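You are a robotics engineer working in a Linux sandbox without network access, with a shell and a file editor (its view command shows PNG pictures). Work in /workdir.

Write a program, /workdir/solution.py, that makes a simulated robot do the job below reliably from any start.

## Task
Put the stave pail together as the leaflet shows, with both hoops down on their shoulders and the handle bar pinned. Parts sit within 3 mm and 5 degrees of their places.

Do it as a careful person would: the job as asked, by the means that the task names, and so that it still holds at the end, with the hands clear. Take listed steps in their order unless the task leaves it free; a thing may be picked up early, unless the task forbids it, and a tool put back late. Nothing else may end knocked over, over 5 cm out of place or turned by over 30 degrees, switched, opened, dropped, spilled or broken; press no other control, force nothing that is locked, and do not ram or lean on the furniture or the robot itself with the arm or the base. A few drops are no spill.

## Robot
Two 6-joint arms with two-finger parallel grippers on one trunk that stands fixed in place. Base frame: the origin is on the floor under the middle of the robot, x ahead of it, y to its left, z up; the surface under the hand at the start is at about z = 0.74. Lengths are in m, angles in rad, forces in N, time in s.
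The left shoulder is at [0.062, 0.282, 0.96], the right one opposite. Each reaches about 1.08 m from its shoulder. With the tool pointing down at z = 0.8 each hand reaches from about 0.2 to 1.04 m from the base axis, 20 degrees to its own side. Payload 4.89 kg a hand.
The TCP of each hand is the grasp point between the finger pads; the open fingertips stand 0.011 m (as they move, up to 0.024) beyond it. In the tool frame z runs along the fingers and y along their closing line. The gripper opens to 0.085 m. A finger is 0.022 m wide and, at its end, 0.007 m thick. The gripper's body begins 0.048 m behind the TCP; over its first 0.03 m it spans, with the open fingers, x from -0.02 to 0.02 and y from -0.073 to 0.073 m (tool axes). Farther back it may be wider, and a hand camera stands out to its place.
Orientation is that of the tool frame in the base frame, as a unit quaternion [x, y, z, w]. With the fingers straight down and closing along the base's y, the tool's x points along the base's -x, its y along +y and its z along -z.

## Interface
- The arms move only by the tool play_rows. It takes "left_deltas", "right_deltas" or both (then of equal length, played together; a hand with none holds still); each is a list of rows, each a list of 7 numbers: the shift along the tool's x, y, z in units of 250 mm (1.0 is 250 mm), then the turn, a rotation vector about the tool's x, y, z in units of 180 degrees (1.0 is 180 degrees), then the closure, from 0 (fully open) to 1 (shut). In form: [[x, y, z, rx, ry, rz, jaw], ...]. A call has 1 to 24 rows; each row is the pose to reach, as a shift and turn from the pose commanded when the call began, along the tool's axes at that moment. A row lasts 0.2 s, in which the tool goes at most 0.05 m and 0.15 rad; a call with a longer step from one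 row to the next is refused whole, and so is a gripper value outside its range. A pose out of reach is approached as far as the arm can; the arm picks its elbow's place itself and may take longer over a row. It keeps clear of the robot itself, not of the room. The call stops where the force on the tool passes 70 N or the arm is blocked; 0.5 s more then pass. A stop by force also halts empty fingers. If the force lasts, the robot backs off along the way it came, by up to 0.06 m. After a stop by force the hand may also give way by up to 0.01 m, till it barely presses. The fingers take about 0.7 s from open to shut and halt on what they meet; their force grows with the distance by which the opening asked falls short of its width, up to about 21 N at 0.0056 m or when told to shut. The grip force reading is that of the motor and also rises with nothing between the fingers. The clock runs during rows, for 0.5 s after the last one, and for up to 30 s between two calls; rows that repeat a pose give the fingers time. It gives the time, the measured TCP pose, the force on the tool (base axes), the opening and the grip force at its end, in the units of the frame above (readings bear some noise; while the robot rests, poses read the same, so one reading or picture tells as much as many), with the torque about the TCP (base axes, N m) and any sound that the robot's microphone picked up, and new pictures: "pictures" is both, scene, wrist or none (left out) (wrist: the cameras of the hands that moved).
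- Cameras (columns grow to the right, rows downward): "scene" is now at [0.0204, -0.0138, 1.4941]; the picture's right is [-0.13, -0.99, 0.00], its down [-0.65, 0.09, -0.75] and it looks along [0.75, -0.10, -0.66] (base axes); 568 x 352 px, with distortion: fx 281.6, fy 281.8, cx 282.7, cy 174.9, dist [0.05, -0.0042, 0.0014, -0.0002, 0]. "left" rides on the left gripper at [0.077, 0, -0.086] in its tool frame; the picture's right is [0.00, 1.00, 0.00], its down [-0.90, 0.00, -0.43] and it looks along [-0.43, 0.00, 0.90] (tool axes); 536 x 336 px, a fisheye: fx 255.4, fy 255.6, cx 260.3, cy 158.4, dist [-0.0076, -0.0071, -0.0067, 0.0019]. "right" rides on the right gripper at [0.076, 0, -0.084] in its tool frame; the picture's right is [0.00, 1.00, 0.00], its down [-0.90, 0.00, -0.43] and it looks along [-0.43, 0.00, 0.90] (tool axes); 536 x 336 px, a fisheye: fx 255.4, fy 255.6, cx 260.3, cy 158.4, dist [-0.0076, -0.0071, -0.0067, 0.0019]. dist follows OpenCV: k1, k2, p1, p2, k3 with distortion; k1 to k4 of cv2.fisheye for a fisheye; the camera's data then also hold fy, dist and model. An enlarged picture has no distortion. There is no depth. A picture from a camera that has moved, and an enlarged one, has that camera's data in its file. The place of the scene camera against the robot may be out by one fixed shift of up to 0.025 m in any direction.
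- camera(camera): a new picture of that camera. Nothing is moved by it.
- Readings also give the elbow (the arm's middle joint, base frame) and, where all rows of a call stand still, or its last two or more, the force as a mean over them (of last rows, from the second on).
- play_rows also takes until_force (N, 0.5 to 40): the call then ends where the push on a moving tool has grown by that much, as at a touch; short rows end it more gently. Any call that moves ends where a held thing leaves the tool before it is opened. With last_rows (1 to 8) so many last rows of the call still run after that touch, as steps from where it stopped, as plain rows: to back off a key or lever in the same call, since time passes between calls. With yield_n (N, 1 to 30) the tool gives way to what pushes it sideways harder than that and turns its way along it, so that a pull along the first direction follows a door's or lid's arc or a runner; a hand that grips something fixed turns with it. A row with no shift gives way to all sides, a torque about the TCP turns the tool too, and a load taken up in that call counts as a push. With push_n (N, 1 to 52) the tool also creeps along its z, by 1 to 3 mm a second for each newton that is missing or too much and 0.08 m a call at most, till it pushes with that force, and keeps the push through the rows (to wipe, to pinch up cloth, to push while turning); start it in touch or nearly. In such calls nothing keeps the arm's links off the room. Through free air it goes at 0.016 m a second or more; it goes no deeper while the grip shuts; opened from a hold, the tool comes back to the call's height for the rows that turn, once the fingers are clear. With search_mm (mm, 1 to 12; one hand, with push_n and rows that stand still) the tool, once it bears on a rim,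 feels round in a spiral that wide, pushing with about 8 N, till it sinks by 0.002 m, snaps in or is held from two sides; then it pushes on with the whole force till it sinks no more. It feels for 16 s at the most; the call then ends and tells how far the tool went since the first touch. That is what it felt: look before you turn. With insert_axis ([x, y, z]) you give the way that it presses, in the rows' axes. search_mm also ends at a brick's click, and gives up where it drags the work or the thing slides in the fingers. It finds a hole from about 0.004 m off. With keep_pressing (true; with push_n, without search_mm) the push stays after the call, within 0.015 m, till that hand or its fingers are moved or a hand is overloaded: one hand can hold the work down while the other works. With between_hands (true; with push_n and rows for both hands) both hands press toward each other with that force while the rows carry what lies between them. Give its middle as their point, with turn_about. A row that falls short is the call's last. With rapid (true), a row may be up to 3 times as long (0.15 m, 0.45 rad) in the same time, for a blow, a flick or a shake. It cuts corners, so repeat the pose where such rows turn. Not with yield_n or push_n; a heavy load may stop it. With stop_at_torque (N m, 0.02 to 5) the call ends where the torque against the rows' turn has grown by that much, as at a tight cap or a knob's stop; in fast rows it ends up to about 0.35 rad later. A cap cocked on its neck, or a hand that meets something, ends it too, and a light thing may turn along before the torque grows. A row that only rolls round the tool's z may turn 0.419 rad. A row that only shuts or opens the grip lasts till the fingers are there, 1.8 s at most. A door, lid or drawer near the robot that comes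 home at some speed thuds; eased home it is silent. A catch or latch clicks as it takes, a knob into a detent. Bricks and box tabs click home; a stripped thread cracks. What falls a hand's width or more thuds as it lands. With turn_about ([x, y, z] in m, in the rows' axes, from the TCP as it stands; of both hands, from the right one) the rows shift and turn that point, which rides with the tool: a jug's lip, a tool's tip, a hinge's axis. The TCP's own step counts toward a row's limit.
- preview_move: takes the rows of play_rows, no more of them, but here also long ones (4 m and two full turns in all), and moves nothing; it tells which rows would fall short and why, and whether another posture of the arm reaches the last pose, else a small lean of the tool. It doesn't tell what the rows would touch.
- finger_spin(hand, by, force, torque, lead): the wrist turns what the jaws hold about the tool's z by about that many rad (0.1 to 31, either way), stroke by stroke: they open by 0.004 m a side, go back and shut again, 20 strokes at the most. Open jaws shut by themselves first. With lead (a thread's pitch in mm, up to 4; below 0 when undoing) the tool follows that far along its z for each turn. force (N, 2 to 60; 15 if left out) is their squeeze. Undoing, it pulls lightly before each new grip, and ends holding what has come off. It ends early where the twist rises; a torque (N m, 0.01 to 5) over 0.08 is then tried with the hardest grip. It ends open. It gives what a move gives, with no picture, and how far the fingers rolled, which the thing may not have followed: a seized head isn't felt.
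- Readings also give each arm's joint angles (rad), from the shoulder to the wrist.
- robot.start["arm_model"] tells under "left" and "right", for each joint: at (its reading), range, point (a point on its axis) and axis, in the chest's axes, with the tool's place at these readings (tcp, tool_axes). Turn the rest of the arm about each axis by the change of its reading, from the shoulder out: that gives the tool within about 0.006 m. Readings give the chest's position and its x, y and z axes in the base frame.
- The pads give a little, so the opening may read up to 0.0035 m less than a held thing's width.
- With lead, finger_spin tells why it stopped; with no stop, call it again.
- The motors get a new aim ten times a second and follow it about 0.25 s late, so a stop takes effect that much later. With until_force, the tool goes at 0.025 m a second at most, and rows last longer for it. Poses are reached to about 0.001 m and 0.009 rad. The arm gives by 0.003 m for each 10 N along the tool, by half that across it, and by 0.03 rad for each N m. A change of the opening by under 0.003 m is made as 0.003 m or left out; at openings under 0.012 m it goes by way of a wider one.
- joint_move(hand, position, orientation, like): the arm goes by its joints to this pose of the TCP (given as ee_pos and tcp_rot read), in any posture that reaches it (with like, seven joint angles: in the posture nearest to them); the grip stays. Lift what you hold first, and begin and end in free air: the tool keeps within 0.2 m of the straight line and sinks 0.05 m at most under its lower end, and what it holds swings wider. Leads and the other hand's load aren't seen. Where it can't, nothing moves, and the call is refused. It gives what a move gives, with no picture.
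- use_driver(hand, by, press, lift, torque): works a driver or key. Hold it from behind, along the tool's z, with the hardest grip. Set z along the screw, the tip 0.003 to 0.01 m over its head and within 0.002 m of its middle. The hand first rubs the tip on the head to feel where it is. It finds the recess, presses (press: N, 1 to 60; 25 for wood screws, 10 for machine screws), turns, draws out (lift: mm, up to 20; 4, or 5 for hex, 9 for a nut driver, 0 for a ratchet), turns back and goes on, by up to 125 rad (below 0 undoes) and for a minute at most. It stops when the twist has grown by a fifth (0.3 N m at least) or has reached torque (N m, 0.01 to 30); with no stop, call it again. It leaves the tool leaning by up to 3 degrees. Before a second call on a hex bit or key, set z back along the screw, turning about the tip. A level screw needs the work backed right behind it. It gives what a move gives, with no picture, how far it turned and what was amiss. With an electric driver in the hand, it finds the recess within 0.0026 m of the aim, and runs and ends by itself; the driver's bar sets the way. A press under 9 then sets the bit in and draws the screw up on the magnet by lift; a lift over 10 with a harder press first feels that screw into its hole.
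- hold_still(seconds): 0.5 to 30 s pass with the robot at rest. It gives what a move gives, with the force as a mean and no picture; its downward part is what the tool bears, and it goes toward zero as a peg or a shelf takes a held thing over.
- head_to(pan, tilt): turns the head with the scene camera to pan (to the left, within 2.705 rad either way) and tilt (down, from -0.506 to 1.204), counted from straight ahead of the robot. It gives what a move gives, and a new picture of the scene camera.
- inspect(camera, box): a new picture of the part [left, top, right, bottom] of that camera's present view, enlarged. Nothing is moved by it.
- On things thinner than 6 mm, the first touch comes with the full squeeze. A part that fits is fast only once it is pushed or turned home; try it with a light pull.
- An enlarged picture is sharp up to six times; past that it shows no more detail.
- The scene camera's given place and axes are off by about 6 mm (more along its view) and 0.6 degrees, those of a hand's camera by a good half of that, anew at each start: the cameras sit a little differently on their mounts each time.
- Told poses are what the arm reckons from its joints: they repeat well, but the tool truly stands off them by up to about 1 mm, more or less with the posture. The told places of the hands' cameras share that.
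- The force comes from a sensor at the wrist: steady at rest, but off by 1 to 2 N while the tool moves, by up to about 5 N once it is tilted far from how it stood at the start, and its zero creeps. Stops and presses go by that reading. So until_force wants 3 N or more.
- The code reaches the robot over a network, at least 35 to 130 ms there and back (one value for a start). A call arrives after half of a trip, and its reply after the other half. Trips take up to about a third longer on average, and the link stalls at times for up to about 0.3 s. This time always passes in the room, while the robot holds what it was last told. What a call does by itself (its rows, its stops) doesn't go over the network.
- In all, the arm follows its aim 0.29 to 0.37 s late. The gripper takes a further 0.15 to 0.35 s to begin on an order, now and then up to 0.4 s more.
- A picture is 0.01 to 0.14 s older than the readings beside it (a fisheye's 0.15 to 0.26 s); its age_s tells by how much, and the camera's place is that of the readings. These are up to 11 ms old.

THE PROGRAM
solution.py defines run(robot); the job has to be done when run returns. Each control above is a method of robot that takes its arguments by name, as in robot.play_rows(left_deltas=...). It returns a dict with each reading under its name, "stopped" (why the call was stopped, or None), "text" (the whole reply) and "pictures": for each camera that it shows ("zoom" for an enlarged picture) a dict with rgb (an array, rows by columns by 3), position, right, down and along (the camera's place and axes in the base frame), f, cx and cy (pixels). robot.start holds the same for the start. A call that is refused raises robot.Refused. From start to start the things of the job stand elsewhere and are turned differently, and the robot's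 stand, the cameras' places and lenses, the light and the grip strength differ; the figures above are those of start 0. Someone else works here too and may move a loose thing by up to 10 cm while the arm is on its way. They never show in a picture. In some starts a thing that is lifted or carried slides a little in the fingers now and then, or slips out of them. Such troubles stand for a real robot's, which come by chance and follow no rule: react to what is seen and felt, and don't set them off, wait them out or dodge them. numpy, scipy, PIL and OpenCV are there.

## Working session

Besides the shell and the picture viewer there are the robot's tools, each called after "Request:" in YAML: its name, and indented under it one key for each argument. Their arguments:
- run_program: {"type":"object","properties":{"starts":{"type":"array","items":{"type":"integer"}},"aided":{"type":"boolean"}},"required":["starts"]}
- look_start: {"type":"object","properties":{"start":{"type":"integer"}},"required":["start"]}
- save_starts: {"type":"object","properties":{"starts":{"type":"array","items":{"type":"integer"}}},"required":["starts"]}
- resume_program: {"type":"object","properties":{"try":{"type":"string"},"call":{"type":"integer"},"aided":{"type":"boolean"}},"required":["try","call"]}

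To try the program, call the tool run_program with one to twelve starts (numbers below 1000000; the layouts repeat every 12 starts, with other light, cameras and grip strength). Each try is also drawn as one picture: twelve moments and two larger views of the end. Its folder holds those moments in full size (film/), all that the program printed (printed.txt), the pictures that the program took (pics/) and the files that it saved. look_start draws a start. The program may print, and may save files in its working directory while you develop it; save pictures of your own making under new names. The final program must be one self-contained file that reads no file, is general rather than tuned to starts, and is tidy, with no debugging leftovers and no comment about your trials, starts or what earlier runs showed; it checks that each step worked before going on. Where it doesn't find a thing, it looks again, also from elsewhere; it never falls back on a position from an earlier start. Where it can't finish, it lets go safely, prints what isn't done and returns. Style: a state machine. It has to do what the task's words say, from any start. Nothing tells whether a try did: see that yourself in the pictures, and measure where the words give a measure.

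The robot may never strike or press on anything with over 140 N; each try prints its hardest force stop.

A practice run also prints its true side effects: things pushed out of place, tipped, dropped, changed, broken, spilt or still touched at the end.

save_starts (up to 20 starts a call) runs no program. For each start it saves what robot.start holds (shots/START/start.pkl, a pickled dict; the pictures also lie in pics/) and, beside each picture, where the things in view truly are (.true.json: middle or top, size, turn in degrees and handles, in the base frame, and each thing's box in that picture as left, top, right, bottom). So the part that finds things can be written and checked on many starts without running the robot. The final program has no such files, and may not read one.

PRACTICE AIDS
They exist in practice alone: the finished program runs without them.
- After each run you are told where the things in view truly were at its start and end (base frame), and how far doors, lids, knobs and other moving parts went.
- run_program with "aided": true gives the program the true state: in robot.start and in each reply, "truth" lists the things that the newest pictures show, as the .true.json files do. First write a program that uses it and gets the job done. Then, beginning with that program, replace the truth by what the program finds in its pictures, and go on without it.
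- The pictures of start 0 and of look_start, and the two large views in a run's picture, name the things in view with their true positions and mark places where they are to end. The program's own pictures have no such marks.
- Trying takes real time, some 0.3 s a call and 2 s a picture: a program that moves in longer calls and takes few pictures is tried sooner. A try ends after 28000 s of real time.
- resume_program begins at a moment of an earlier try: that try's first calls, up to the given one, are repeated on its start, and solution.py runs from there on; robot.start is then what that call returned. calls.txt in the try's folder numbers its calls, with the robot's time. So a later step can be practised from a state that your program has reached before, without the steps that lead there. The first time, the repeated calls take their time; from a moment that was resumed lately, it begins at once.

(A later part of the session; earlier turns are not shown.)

```bash
cd /workdir && cat dev/zs.py dev/pat.py dev/common.py dev/regress.py dev/reg.py; ls runs/053_start88/pics | grep png | sed -n '1,5p'; cat runs/053_start88/pics/000_scene.json | head -40
```

```text
"""zs.py RUN first last [H] [pick]: enlarged pictures by file number; pick = which of each triple (e.g. 01)"""
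import sys,glob,cv2,numpy as np
run,a,b=sys.argv[1],int(sys.argv[2]),int(sys.argv[3]); H=int(sys.argv[4]) if len(sys.argv)>4 else 260; pick=sys.argv[5] if len(sys.argv)>5 else '012'
fs=sorted((int(p.split('/')[-1].split('_')[0]),p) for p in glob.glob(f'/workdir/runs/{run}/pics/*_zoom.png'))
fs=[(n,p) for n,p in fs if a<=n<=b]; out=[];k=0;prev=-9
for n,p in fs:
    k=k+1 if n==prev+1 and k<2 else 0; prev=n
    if str(k) in pick:
        i=cv2.imread(p); i=cv2.resize(i,(i.shape[1]*H//i.shape[0],H),interpolation=cv2.INTER_AREA); cv2.putText(i,str(n),(3,14),0,0.5,(0,255,255),1); out.append(i)
rows=[[]]
for im in out:
    if sum(i.shape[1] for i in rows[-1])+im.shape[1]>1750 and rows[-1]: rows.append([])
    rows[-1].append(im)
rows=[np.hstack(r) for r in rows]; w=max(r.shape[1] for r in rows)
cv2.imwrite('/workdir/v/a.png',np.vstack([np.pad(r,((0,0),(0,w-r.shape[1]),(0,0))) for r in rows]))
import sys,os
d='/workdir/runs/'+sys.argv[1]
L=[l.split() for l in open(d+'/calls.txt') if l[0].isdigit()]
s='';out=[]
for l in L:
    c={'play_rows':'p','inspect':'i','camera':'c','head_to':'h'}.get(l[3],'?')
    if int(l[0])%100==1: out.append(s); s=f'{l[0]:>4} {l[1]:>7} '
    s+=c
out.append(s); print('\n'.join(out))
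f=sorted((int(x.split('_')[0]),x.split('_')[1][0]) for x in os.listdir(d+'/pics') if x.endswith('png'))
print(' '.join(f'{n}{c}' for (n,c),(m,e) in zip(f[1:],f) if (c=='z' and n!=m+1) or (c=='s' and e!='s')))
import sys,pickle,json,time; sys.path.insert(0,'/workdir/src'); sys.path.insert(0,'/workdir/dev')
from d_fit import *
from sheet import sheet
np.set_printoptions(precision=4,suppress=True,linewidth=160)
def toolT(p,h): return pose(p['state'][h+'_ee_pos'], Rotation.from_quat(p['state'][h+'_tcp_rot']).as_matrix())
_s=pickle.load(open('/workdir/shots/0/start.pkl','rb'))
KIN={h:Kinematics(_s['arm_model'][h],pose([0,0,0.96])) for h in('left','right')}
def balls(p): return [b for h in KIN for b in zip(arm_balls(KIN[h].forward(np.array(p['state'][h+'_joint angles'])[Kinematics.JOINTS])[1])[0],BALL_RADII)]
def load(run):
    L=pickle.load(open(f'/workdir/runs/{run}/log.pkl','rb')); M={'left':Mount(0.004,0.007),'right':Mount(0.004,0.007),'scene':Mount(0.02,0.012)}
    V=[]
    for p in L:
        v=View(p,M[p['cam']],[(toolT(p,h),p['state'][h+'_gripper_width']) for h in ('left','right')],balls(p)); v.cam=p['cam']; v.tag=p['tag']; v.truth=p.get('truth'); v.state=p['state']; V.append(v)
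    return V,M
def truth(i):
    seen={}
    for c in ['scene','left','right']:
        for t in json.load(open(f'/workdir/shots/{i}/pics/000_{c}.true.json'))['things']: seen[(t['name'],tuple(t['centre']))]=t
    return list(seen.values())
def ortho(v,z,xr=(1.3,0.2),yr=(0.9,-0.9),s=0.002):
    x=np.arange(xr[0],xr[1],-s); y=np.arange(yr[0],yr[1],-s)
    P=np.stack(np.broadcast_arrays(x[:,None],y[None,:],z),-1)
    return sample(v.rgb,v.project(P))
def save(im): cv2.imwrite('/workdir/v/a.png',np.ascontiguousarray(im[:,:,::-1]))

def draw(v,things,others=(),scale=1,col=None,img=None):
    im=cv2.resize(v.rgb if img is None else img,None,fx=scale,fy=scale,interpolation=cv2.INTER_CUBIC)
    m=cv2.resize(unmasked(v),im.shape[1::-1],interpolation=cv2.INTER_NEAREST); im[cv2.Canny(m,50,100)>0]=(255,0,255)
    for t in things:
        for o in outlines(t,[v],list(things)+list(others)):
            s=o.support(); px=o.locate()[1]
            for p,q in zip(px,s):
                c=col or ((0,255,255) if q>0.5 else (0,0,255))
                x,y=((p+0.5)*scale-0.5).round().astype(int)
                im[y:y+1+2*(scale>1),x:x+1+2*(scale>1)]=c
    return im
KIND={'pail bottom':'bottom','short stave':'short','long stave':'long','wide hoop':'wide','narrow hoop':'narrow','handle bar':'bar'}
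def from_truth(t):
    k=KIND[t['name']]; R=rot(EZ*math.radians(t['yaw']+(180 if 'stave' in t['name'] else 0)))
    return Thing(k,pose(np.array(t['centre'])-R@SHAPES[k].middle,R))
from common import *
def regress(cases,key,dirs,reach=2.5e-3):
    """cases: (thing,views,others). key(edges)->family array rows; dirs(edges)->(n,k,3) local directions"""
    rows={}
    for t,views,oth in cases:
        for o in outlines(t,views,oth):
            c,rate,off,clear=o.search(reach); loc=rate@(inv(o.view.pose)@t.T)[:3,:3]
            J=np.einsum('nkj,nj->nk',dirs(o.edges),loc)*o.scale
            for f,j,y,w in zip(map(tuple,key(o.edges)),J,off*o.scale*1000,clear): rows.setdefault(f,[]).append(np.r_[j,y,w])
    for f in sorted(rows):
        R=np.array(rows[f]); J,y,w0=R[:,:-2],R[:,-2],R[:,-1]; d=np.zeros(J.shape[1])
        if len(R)<15: continue
        for b in (2,1,0.6,0.4,0.4):
            w=w0/(1+((y-J@d)/b)**2)**2; H=(J.T*w)@J+0.5*np.eye(len(d)); d=np.linalg.solve(H,(J.T*w)@y)
        print('  ',np.array(f),len(R),'d',d.round(2),'+-',np.sqrt(np.diag(np.linalg.inv(H))).round(2),'inl',(w.sum()/len(R)).round(2))
if __name__=='__main__':
    K,MT=pickle.load(open('oracle10.pkl','rb')); V7,M7=load('007_start10')
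    for c in M7: M7[c].T=MT[c]
    th=[Thing(k,T) for k,T in K]; Z=[v for v in V7 if 'full' not in v.tag]
    import devrun
    extra=[]
    for n in (14,17,22): extra+=pickle.load(open(f'../runs/011_start10/adj_{n:04d}.pkl','rb'))[1]
    for k in('wide','narrow','bottom'):
        t=[x for x in th if x.kind==k][0]; vs=[v for v in Z if v.tag==k]+(extra if k=='bottom' else [])
        print(k,adjust([Unknown([t],(0.002,0.002,0.0001,0.001,0.001,0.03))],vs,th,FINE,'jitter'))
        def key(e):
            r=np.hypot(e[:,0],e[:,1]); return np.column_stack([np.where(r>0.07,(r*1000).round(1),0),(e[:,2]*1000).round(1)])
        regress([(t,vs,th)],key,lambda e:np.stack([unit(e[:,:3]*[1,1,0]),0*e[:,:3]+EZ],1),3.5e-3)
"""reg.py k n: first surveys of saved runs against the layout's truth"""
import sys; sys.path.insert(0,'/workdir/dev')
import devrun
from ev import *
import glob,os
def cases():
    out=[('006',i,None) for i in range(12)]
    for d in sorted(glob.glob('/workdir/runs/*_start*')):
        f=sorted(glob.glob(d+'/survey_00*.pkl'))
        if f and int(f[0][-8:-4])<=62: out.append((os.path.basename(d),int(d.split('start')[1])%12,f[0]))
    return out
def get(c):
    if c[2]: return pickle.load(open(c[2],'rb'))[:2]
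    V,M=load(f'006_start{c[1]}'); H=V[:-1]; w=World(); w.table=find_table(H,0.74); return w,H
if __name__=='__main__':
  for c in cases()[int(sys.argv[1])::int(sys.argv[2])]:
    if len(sys.argv)>3 and not any(a in c[0]+'_'+str(c[1])+'.' for a in sys.argv[3].split(',')): continue
    w,H=get(c); t0=time.time(); s=Survey(w,H); T=pickle.load(open(f'/workdir/dev/truth{c[1]}.pkl','rb')); notes=[]
    orig=s.admit
    def admit(finds,least=SEEN):
        for x in finds:
            if x.kind in STAVE_LENGTH and x.score>least and not clashes(x,w.things):
                e=min([np.linalg.norm(x.middle-t['centre']) for t in T if KIND[t['name']]==x.kind]); near=min([np.linalg.norm(x.middle-t['centre']) for t in T if 'stave' in t['name']])
                if near>0.06 or (e<0.01 and tilt_of(x.T)>0.1): notes.append(f'{"F" if near>0.06 else "T"}{x.kind[0]} s{x.score:.2f} p{share(core(x),nearest_views(x,H),PINE):.2f}')
        orig(finds,least)
    s.admit=admit; s.update()
    print(c[0],end=' '); report(c[1],w); print('      ',sorted(set(notes)),'racks',[round(float(share(core(r),nearest_views(r,H),PINE)),2) for r in w.of_kind('rack')],'clutter',len(w.clutter),f'{time.time()-t0:.0f}s',flush=True)
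000_left.png
000_right.png
000_scene.png
001_scene.png
002_scene.png
{"position": [0.0162, -0.0037, 1.4861], "right": [-0.0365, -0.9993, 0.0], "down": [-0.7148, 0.0261, -0.6989], "along": [0.6984, -0.0255, -0.7153], "f": 284.0, "cx": 282.7, "cy": 174.9, "fy": 284.2, "dist": [0.05, -0.0042, 0.0014, -0.0002, 0], "model": "radial", "age_s": 0.086}
```

```bash
cd /workdir && python dev/zs.py 053_start88 395 592 220 && sed -n 385,402p runs/053_start88/calls.txt; ls runs/053_start88/film
```

```text
385 663.3 s play_rows
386 664.6 s play_rows
387 664.6 s inspect
388 664.7 s inspect
389 664.7 s inspect
390 666.8 s play_rows
391 670.2 s play_rows
392 670.3 s inspect
393 670.4 s inspect
394 670.4 s inspect
395 671.9 s play_rows
396 676.4 s play_rows
397 677.5 s play_rows
398 679.4 s play_rows
399 679.4 s camera
400 682.0 s play_rows
401 682.1 s camera
402 684.0 s play_rows
00_0s.png
01_87s.png
02_246s.png
03_486s.png
04_894s.png
05_1172s.png
06_1760s.png
07_2205s.png
08_2429s.png
09_2650s.png
10_3024s.png
11_3094s.png
```

View /workdir/v/a.png

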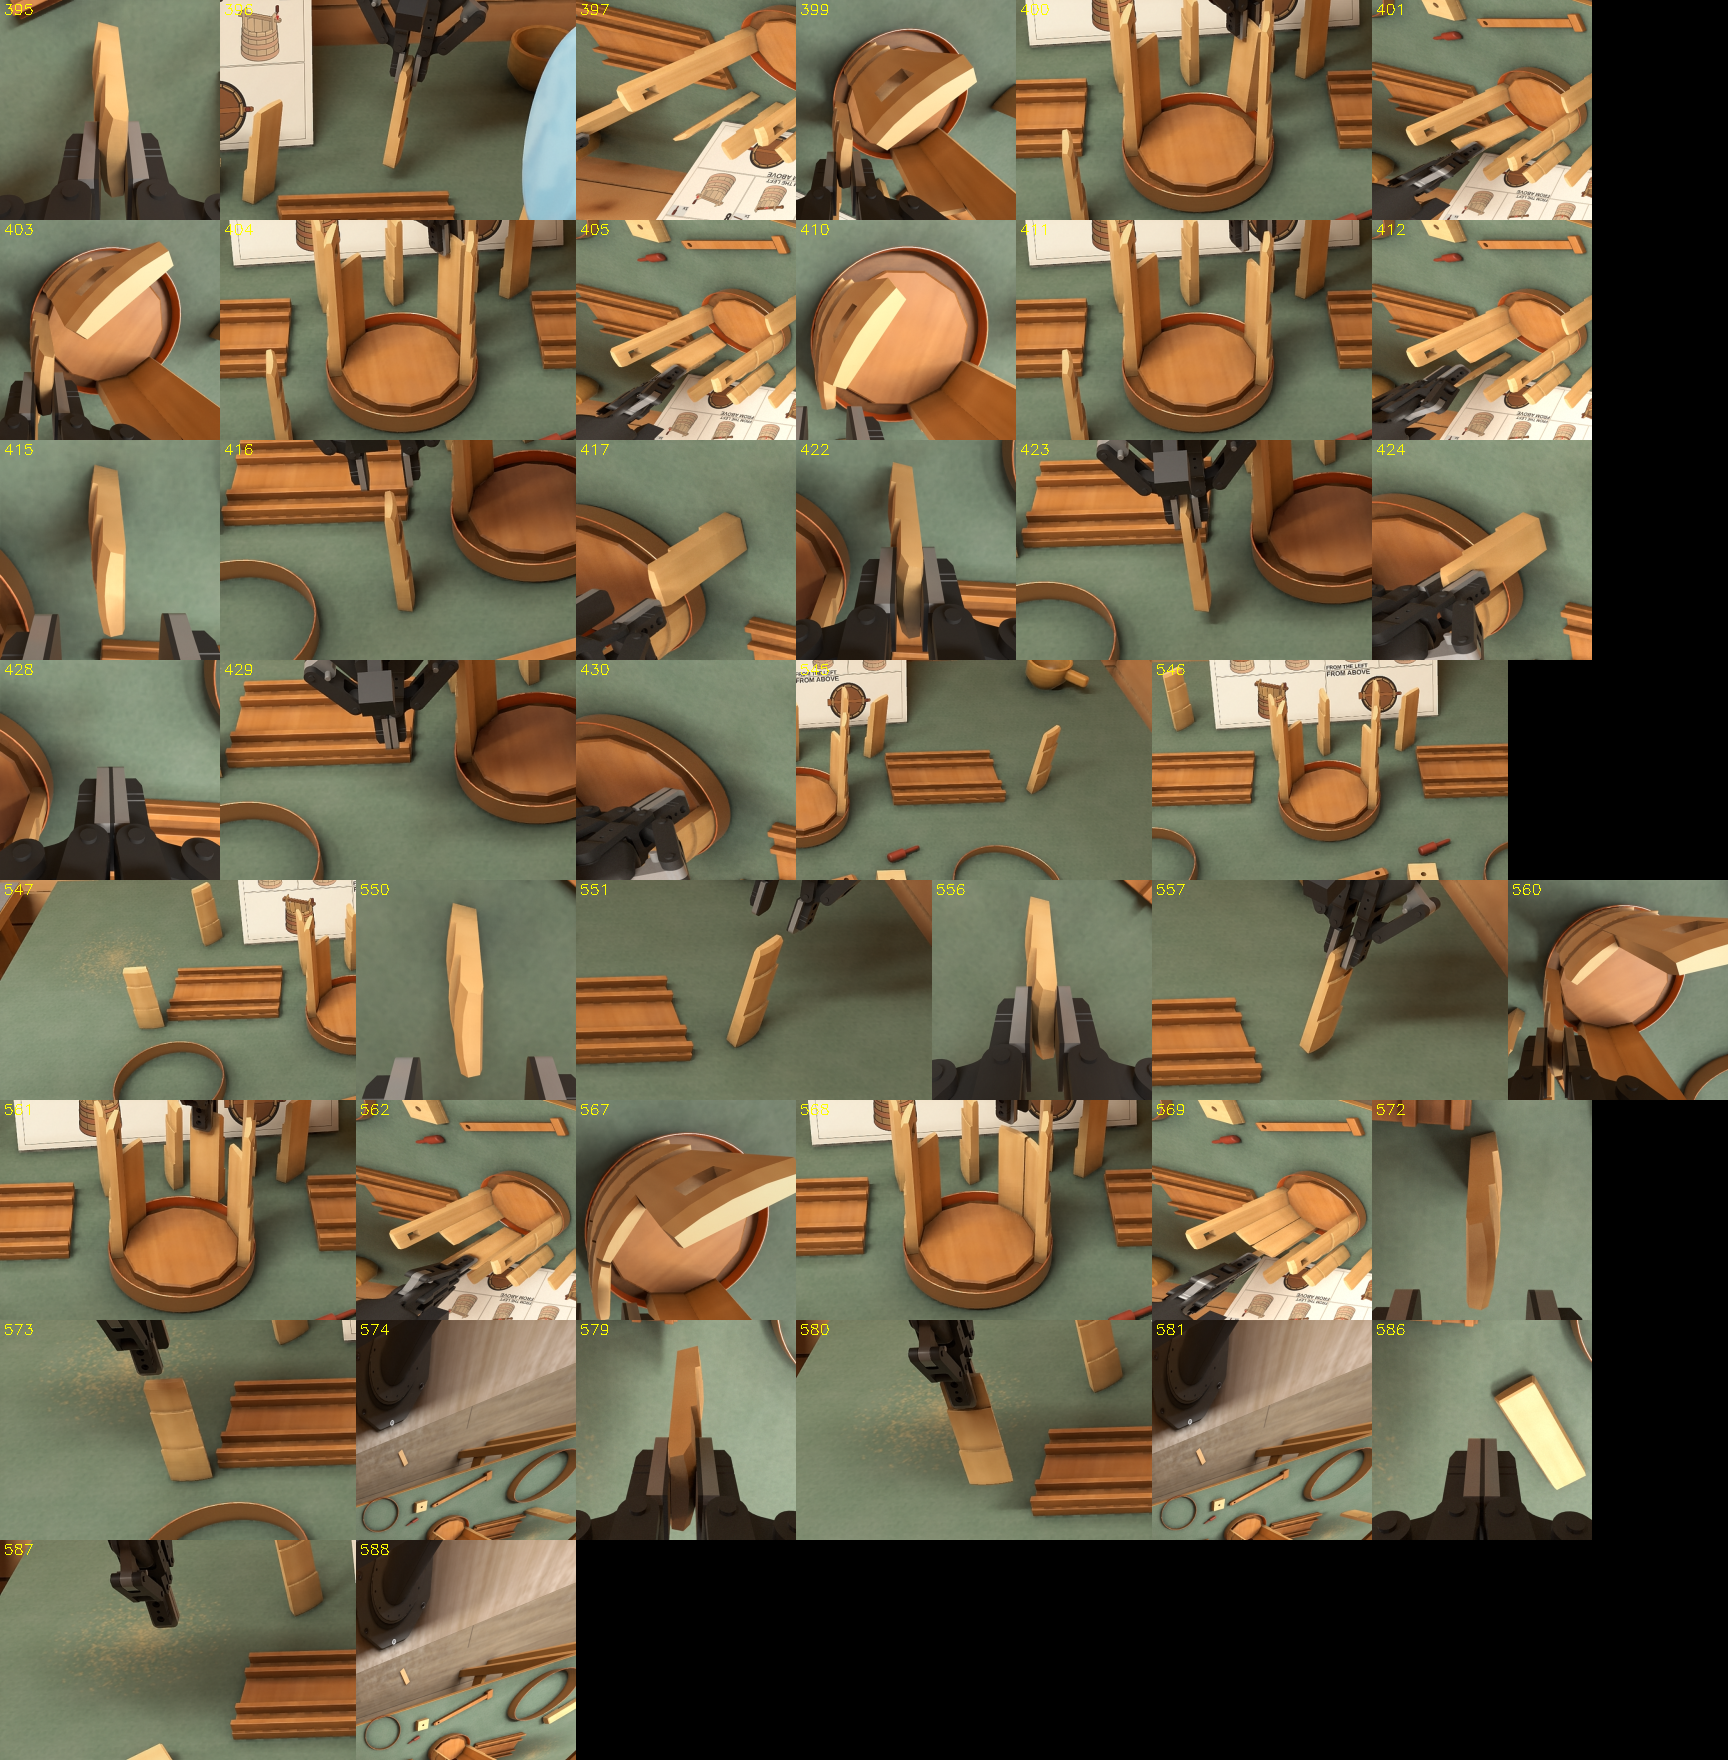

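```bash
cd /workdir && cat dev/ends.py; python dev/ends.py 053; cat src/d_fit.py
```

```text
"""ends.py RUN: the last three enlarged pictures of each try, one row a try"""
import sys,glob,cv2,numpy as np
rows=[]
for d in sorted(glob.glob(f'/workdir/runs/{sys.argv[1]}_*')):
    f=sorted(glob.glob(d+'/pics/*_zoom.png'),key=lambda p:int(p.split('/')[-1].split('_')[0]))[-3:]
    ims=[cv2.imread(p) for p in f]; ims=[cv2.resize(i,(i.shape[1]*330//i.shape[0],330),interpolation=cv2.INTER_AREA) for i in ims]
    r=np.hstack(ims); cv2.putText(r,d.split('/')[-1],(3,14),0,0.5,(0,255,255),1); rows.append(r)
w=max(r.shape[1] for r in rows)
cv2.imwrite('/workdir/v/a.png',np.vstack([np.pad(r,((0,0),(0,w-r.shape[1]),(0,0))) for r in rows]))
from c_shapes import *  # dev

# ------------------------------------------------------------------ colours

WOOD, PINE, RED, TABLE = range(4)


def ramp(v, low, high):
    return np.clip((v - low) / (high - low), 0, 1)


def cached(function):
    def lookup(view):
        if function.__name__ not in view.cache:
            view.cache[function.__name__] = function(view)
        return view.cache[function.__name__]
    return lookup


def balanced(view):
    """The picture's red, green and blue with colour cast and brightness set by the green of the table."""
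    rgb = cv2.GaussianBlur(view.rgb.astype(np.float32), (0, 0), 0.7)
    if "gain" not in view.cache:
        thin = rgb[::3, ::3].reshape(-1, 3) + 6
        r, g, b = np.log(thin).T
        green = (r - g < 0.08) & (g > b) & (g > 4.1) & (2 * g - r - b > 0.13)
        if green.mean() > 0.08:
            view.mount.table_colour = np.median(thin[green], 0) - 6
        view.cache["gain"] = (TABLE_COLOUR / view.mount.table_colour).astype(np.float32)
    return cv2.split(rgb * view.cache["gain"])


@cached
def colours(view):
    """Per pixel, from 0 to 255: any wood, pale wood, red, table."""
    r, g, b = balanced(view)
    glare = ramp(cv2.blur(view.rgb[..., 0], (3, 3)).astype(np.float32), 232, 248)
    r = r + glare * np.maximum(g + 0.6 * (g - b) - r, 0)
    wood = ramp((r - b) / (r + b + 20), 0.09, 0.17) * ramp((r - g) / (r + g + 20), -0.01, 0.02)
    hue = (g - b) / np.maximum(r - b, 8)
    yellowish = ramp(hue - 0.001 * (np.clip(r, 110, 215) - 200), 0.52, 0.58)
    pine = wood * ((1 - glare) * yellowish + glare * ramp(g, 140, 160))
    red = ramp((r - g) / (r + g + 20), 0.14, 0.2) * ramp(hue, 0.27, 0.2)
    table = ramp((g - r) / (r + g + 20), 0.01, 0.04) * ramp((g - b) / (g + b + 20), -0.005, 0.02)
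    return (255 * cv2.merge([wood, pine, red, table])).astype(np.uint8)


@cached
def contrast(view):
    """Channels, in sixteenths, in which a part's edge stands out and a shadow's edge hardly does."""
    r, g, b = balanced(view)
    return (16 * cv2.merge([0.13 * (r + g + b), r - g, 0.8 * (g - b)])).astype(np.int16)


@cached
def unmasked(view):
    """255 where the camera sees past the robot itself and inside its image circle."""
    mask = np.full(view.rgb.shape[:2], 255, np.uint8)
    if view.model == "fisheye":
        lit = (cv2.blur(view.rgb, (3, 3)).max(2) > 14).astype(np.uint8)
        v, u = np.indices(mask.shape)
        rim = np.hypot(u - view.centre[0], v - view.centre[1]) > 0.9 * view.focal[0]
        mask[rim & (cv2.erode(lit, np.ones((7, 7))) == 0)] = 0
    eye, along = view.pose[:3, 3], view.pose[:3, 2]
    solids = [apply(tool, corners) for tool, width in view.hands for corners in gripper_corners(width, 0.7 * MM)]
    for centre, radius in view.balls:
        solids.append(centre + polygon(radius, 12) @ frame(centre - eye, view.pose[:3, 0])[:, :2].T)
    for corners in solids:
        if (unit(corners - eye) @ along).min() > 0.15:
            paint(mask, view, corners, 0)
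    return mask


def paint(image, view, corners, value):
    px = np.clip(view.project(corners), -4000, 4000)
    cv2.fillConvexPoly(image, cv2.convexHull(np.round(px * 8).astype(np.int32)), value, shift=3)


def silhouette(view, things):
    mask = np.zeros(view.rgb.shape[:2], np.uint8)
    for thing in things:
        for piece in thing.shape.pieces:
            paint(mask, view, apply(thing.T, piece), 1)
    return mask


# -------------------------------------------------------------- edge fitting

def hidden_by(things, eye, pts, grow=0.7 * MM):
    hidden = np.zeros(len(pts), bool)
    if len(things) and len(pts):
        sight = unit(pts - eye)
        to = np.array([t.middle for t in things]) - eye
        miss = (to * to).sum(1) - (sight @ to.T) ** 2
        near = miss < np.array([t.shape.radius + grow for t in things]) ** 2
        for k in np.nonzero(near.any(0))[0]:
            rows = np.nonzero(near[:, k] & ~hidden)[0]
            back = inv(things[k].T)
            hidden[rows] = things[k].shape.hides(apply(back, eye), apply(back, pts[rows]), grow)
    return hidden


class Outline:
    """The edge samples of a thing that one view can see."""

    def __init__(self, thing, view, others):
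        self.thing, self.view = thing, view
        eye = view.pose[:3, 3]
        local = apply(inv(thing.T), eye)
        e = thing.shape.edges
        sight = unit(local - e[:, :3])
        a, b = (e[:, 6:9] * sight).sum(1), (e[:, 9:12] * sight).sum(1)
        rim = a * b < 0
        keep = rim | ((e[:, 12] > 0) & (np.maximum(a, b) > 0.2))
        keep &= np.abs((e[:, 3:6] * sight).sum(1)) < 0.97
        e, rim, sight = e[keep], rim[keep], sight[keep]
        world = apply(thing.T, e[:, :3])
        px = view.project(world)
        rows = np.nonzero(view.inside(px, 4) & ((world - eye) @ view.pose[:3, 2] > 0.03))[0]
        if len(rows):
            rows = rows[sample(unmasked(view), px[rows]) > 250]
            rows = rows[~thing.shape.hides(local, e[rows, :3] + 2 * MM * sight[rows], -0.3 * MM)]
            rows = rows[~hidden_by(others, eye, world[rows] + 1.5 * MM * unit(eye - world[rows]))]
        self.edges, self.rim = e[rows], rim[rows]
        self.weight = np.where(self.rim, 1.0, self.edges[:, 12])
        self.scale = np.linalg.norm(thing.middle - eye) / view.focal[0]

    def __len__(self):
        return len(self.edges)

    def locate(self):
        """Pixels, outward normals and the normal shift in pixels per metre in the camera's axes."""
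        to_camera = inv(self.view.pose) @ self.thing.T
        R = to_camera[:3, :3]
        c = apply(to_camera, self.edges[:, :3])
        px = self.view.pixels(c[:, None] + 1e-4 * np.vstack([np.zeros(3), np.eye(3)]))
        slope = (px[:, 1:] - px[:, :1]) * 1e4
        along = unit(np.einsum("nk,nkj->nj", self.edges[:, 3:6] @ R.T, slope))
        normal = along[:, ::-1] * [1, -1]
        rate = np.einsum("nkj,nj->nk", slope, normal)
        sign = np.where((rate * ((self.edges[:, 6:9] + self.edges[:, 9:12]) @ R.T)).sum(1) < 0, -1.0, 1.0)[:, None]
        return c, px[:, 0], normal * sign, rate * sign

    def search(self, reach):
        """Look along each sample's normal for the picture's edge: offset in pixels and how clear it is."""
        c, px, normal, rate = self.locate()
        n = int(np.clip(math.ceil(reach / self.scale), 2, 30))
        line = px[:, None] + np.arange(-n - 2, n + 3)[None, :, None] * normal[:, None]
        side = normal[:, None, ::-1] * [1.0, -1.0]
        image = contrast(self.view)
        profile = (sample(image, line + side) + sample(image, line - side)).astype(np.float32) / 16
        strength = np.linalg.norm(profile[:, 2:] - profile[:, :-2], axis=2) / 4
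        free = sample(unmasked(self.view), line) > 250
        strength *= free[:, 2:] & free[:, :-2]
        mid, before, after = strength[:, 1:-1], strength[:, :-2], strength[:, 2:]
        steps = np.arange(-n, n + 1)
        own = sample(colours(self.view), line[:, 2:-2] - 2.5 * normal[:, None]) / 255
        plausible = np.where(self.rim[:, None], 1 - 0.85 * own[..., TABLE], 1.0)
        merit = np.sqrt(mid) * plausible * ((mid >= before) & (mid > after)) * np.exp(-0.6 * (steps / n) ** 2)
        best = merit.argmax(1)
        rows = np.arange(len(px))
        m, lo, hi = mid[rows, best], before[rows, best], after[rows, best]
        offset = steps[best] + np.clip(0.5 * (lo - hi) / np.minimum(lo - 2 * m + hi, -1e-6), -0.5, 0.5)
        clear = ramp(m, 1.0, 5.0) * plausible[rows, best] * (merit[rows, best] > 0)
        return c, rate, offset, clear

    def equations(self, reach, pivot):
        """Weighted rows for the thing's twist about the pivot and for the camera's twist."""
        c, rate, offset, clear = self.search(reach)
        seen = inv(self.view.pose) @ pivot
        local = rate @ seen[:3, :3]
        J = np.hstack([local, np.cross(apply(inv(seen), c), local), -rate, -np.cross(c, rate)])
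        noise = math.hypot(0.7, 0.25 * MM / self.scale)
        return J, offset, 0.25 * clear * self.weight / noise ** 2, max(reach / self.scale / 2.5, 0.8)

    def support(self, slack=1.0):
        """Per sample, from 0 to 1: whether the picture has an edge where the model has it."""
        tolerance = max(0.9, 0.6 * MM / self.scale)
        _, _, offset, clear = self.search(2.5 * tolerance * self.scale)
        return clear * np.exp(-0.5 * (offset / tolerance / slack) ** 2)


def outlines(thing, views, others=()):
    others = [o for o in others if o is not thing]
    corners = apply(thing.T, thing.shape.sparse[::8])
    found = [Outline(thing, view, others) for view in views if view.inside(view.project(corners)).any()]
    return [o for o in found if len(o) >= 4]


def judge(thing, seen):
    """Share of the visible edges that the pictures bear out."""
    thing.visible = sum(o.weight.sum() for o in seen)
    thing.score = sum(o.support() @ o.weight for o in seen) / (thing.visible + 10)
    return thing.score


def borne_out(things):
    """The score of things that were judged together, as a whole."""
    return sum(t.score * t.visible for t in things) / (sum(t.visible for t in things) + 1)


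def likeness(thing, views, others):
    """A stricter score, for telling similar poses apart; faint inner edges add to it."""
    seen = outlines(thing, views, others)
    return sum((o.support(0.55) - 0.15 * ~o.rim).sum() for o in seen) / (sum(o.rim.sum() for o in seen) + 10)


FREE = (0.02, 0.02, 0.02, 0.3, 0.3, 0.3)
UPRIGHT = (0.02, 0.02, 0.006, 1e-6, 1e-6, 0.3)
FLAT = (0.02, 0.02, 1e-6, 1e-6, 1e-6, 0.3)
FIXED = (1e-6,) * 6
COARSE, FINE = (8, 5, 3, 2, 1.2), (3, 2, 1.2, 1.0)


class Unknown:
    """The pose of things that move as one: how far it may be off about a pivot, by default in base axes."""

    def __init__(self, things, spread=FREE, pivot=None):
        self.things, self.spread = things, spread
        self.start = self.pivot = pose(things[0].middle) if pivot is None else pivot

    def move(self, d):
        motion = nudged(self.pivot, d) @ inv(self.pivot)
        self.pivot = motion @ self.pivot
        for thing in self.things:
            thing.T = motion @ thing.T


def adjust(unknowns, views, others=(), reaches=COARSE, camera=None):
    """Move things onto their edges in the views. `camera` names a correction of the views to find with them."""
    owner = {thing: i for i, unknown in enumerate(unknowns) for thing in unknown.things}
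    solids = list(owner) + [o for o in others if o not in owner]
    fixes = list(dict.fromkeys(getattr(v, camera) for v in views)) if camera else []
    prior = 1 / np.concatenate([item.spread for item in unknowns + fixes] + [(1e-9,) * 6]) ** 2
    seen = {}
    for k, reach in enumerate(reaches):
        if k % 2 == 0:
            seen = {thing: outlines(thing, views, solids) for thing in owner}
        blocks = []
        for thing, i in owner.items():
            for o in seen[thing]:
                j = len(unknowns) + (fixes.index(getattr(o.view, camera)) if camera else 0)
                blocks.append((np.r_[6 * i:6 * i + 6, 6 * j:6 * j + 6],) + o.equations(reach * MM, unknowns[i].pivot))
        pull = [twist(u.pivot, u.start) for u in unknowns] + [twist(f.T, np.eye(4)) for f in fixes]
        d = robust_step(blocks, prior, np.concatenate(pull + [np.zeros(6)])).reshape(-1, 6)
        for unknown, step in zip(unknowns, d):
            unknown.move(step)
        for fix, step in zip(fixes, d[len(unknowns):]):
            fix.T = nudged(fix.T, step)
    return [judge(thing, seen[thing]) for thing in owner]


def robust_step(blocks, prior, pull):
    """One least-squares step in which outlying edges fade out."""
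    d = np.zeros(len(prior))
    for _ in range(4):
        H, g = np.diag(prior), prior * pull
        for columns, J, offset, weight, band in blocks:
            weighted = J.T * (weight / (1 + ((offset - J @ d[columns]) / band) ** 2) ** 2)
            H[np.ix_(columns, columns)] += weighted @ J
            g[columns] += weighted @ offset
        d = np.linalg.solve(H, g)
    return d


def fit(thing, views, others=(), reaches=COARSE, spread=FREE, pivot=None):
    return adjust([Unknown([thing], spread, pivot)], views, others, reaches)[0]


def fit_lengthwise(thing, views, others, spread, pivot=None):
    """Few edges hold the bar or the pin lengthwise, so it is fitted from several shifts along it."""
    start, others = thing.T, [o for o in others if o is not thing]
    guesses = [thing.at(start @ pose(shift * MM * thing.shape.axis)) for shift in (0, 3, -3, 6, -6, 10, -10)]
    for guess in guesses:
        fit(guess, views, others, FINE, spread, pivot)
    thing.T = max(guesses, key=lambda guess: likeness(guess, views, others) - 4 * gap(guess.T, start)[0]).T
```

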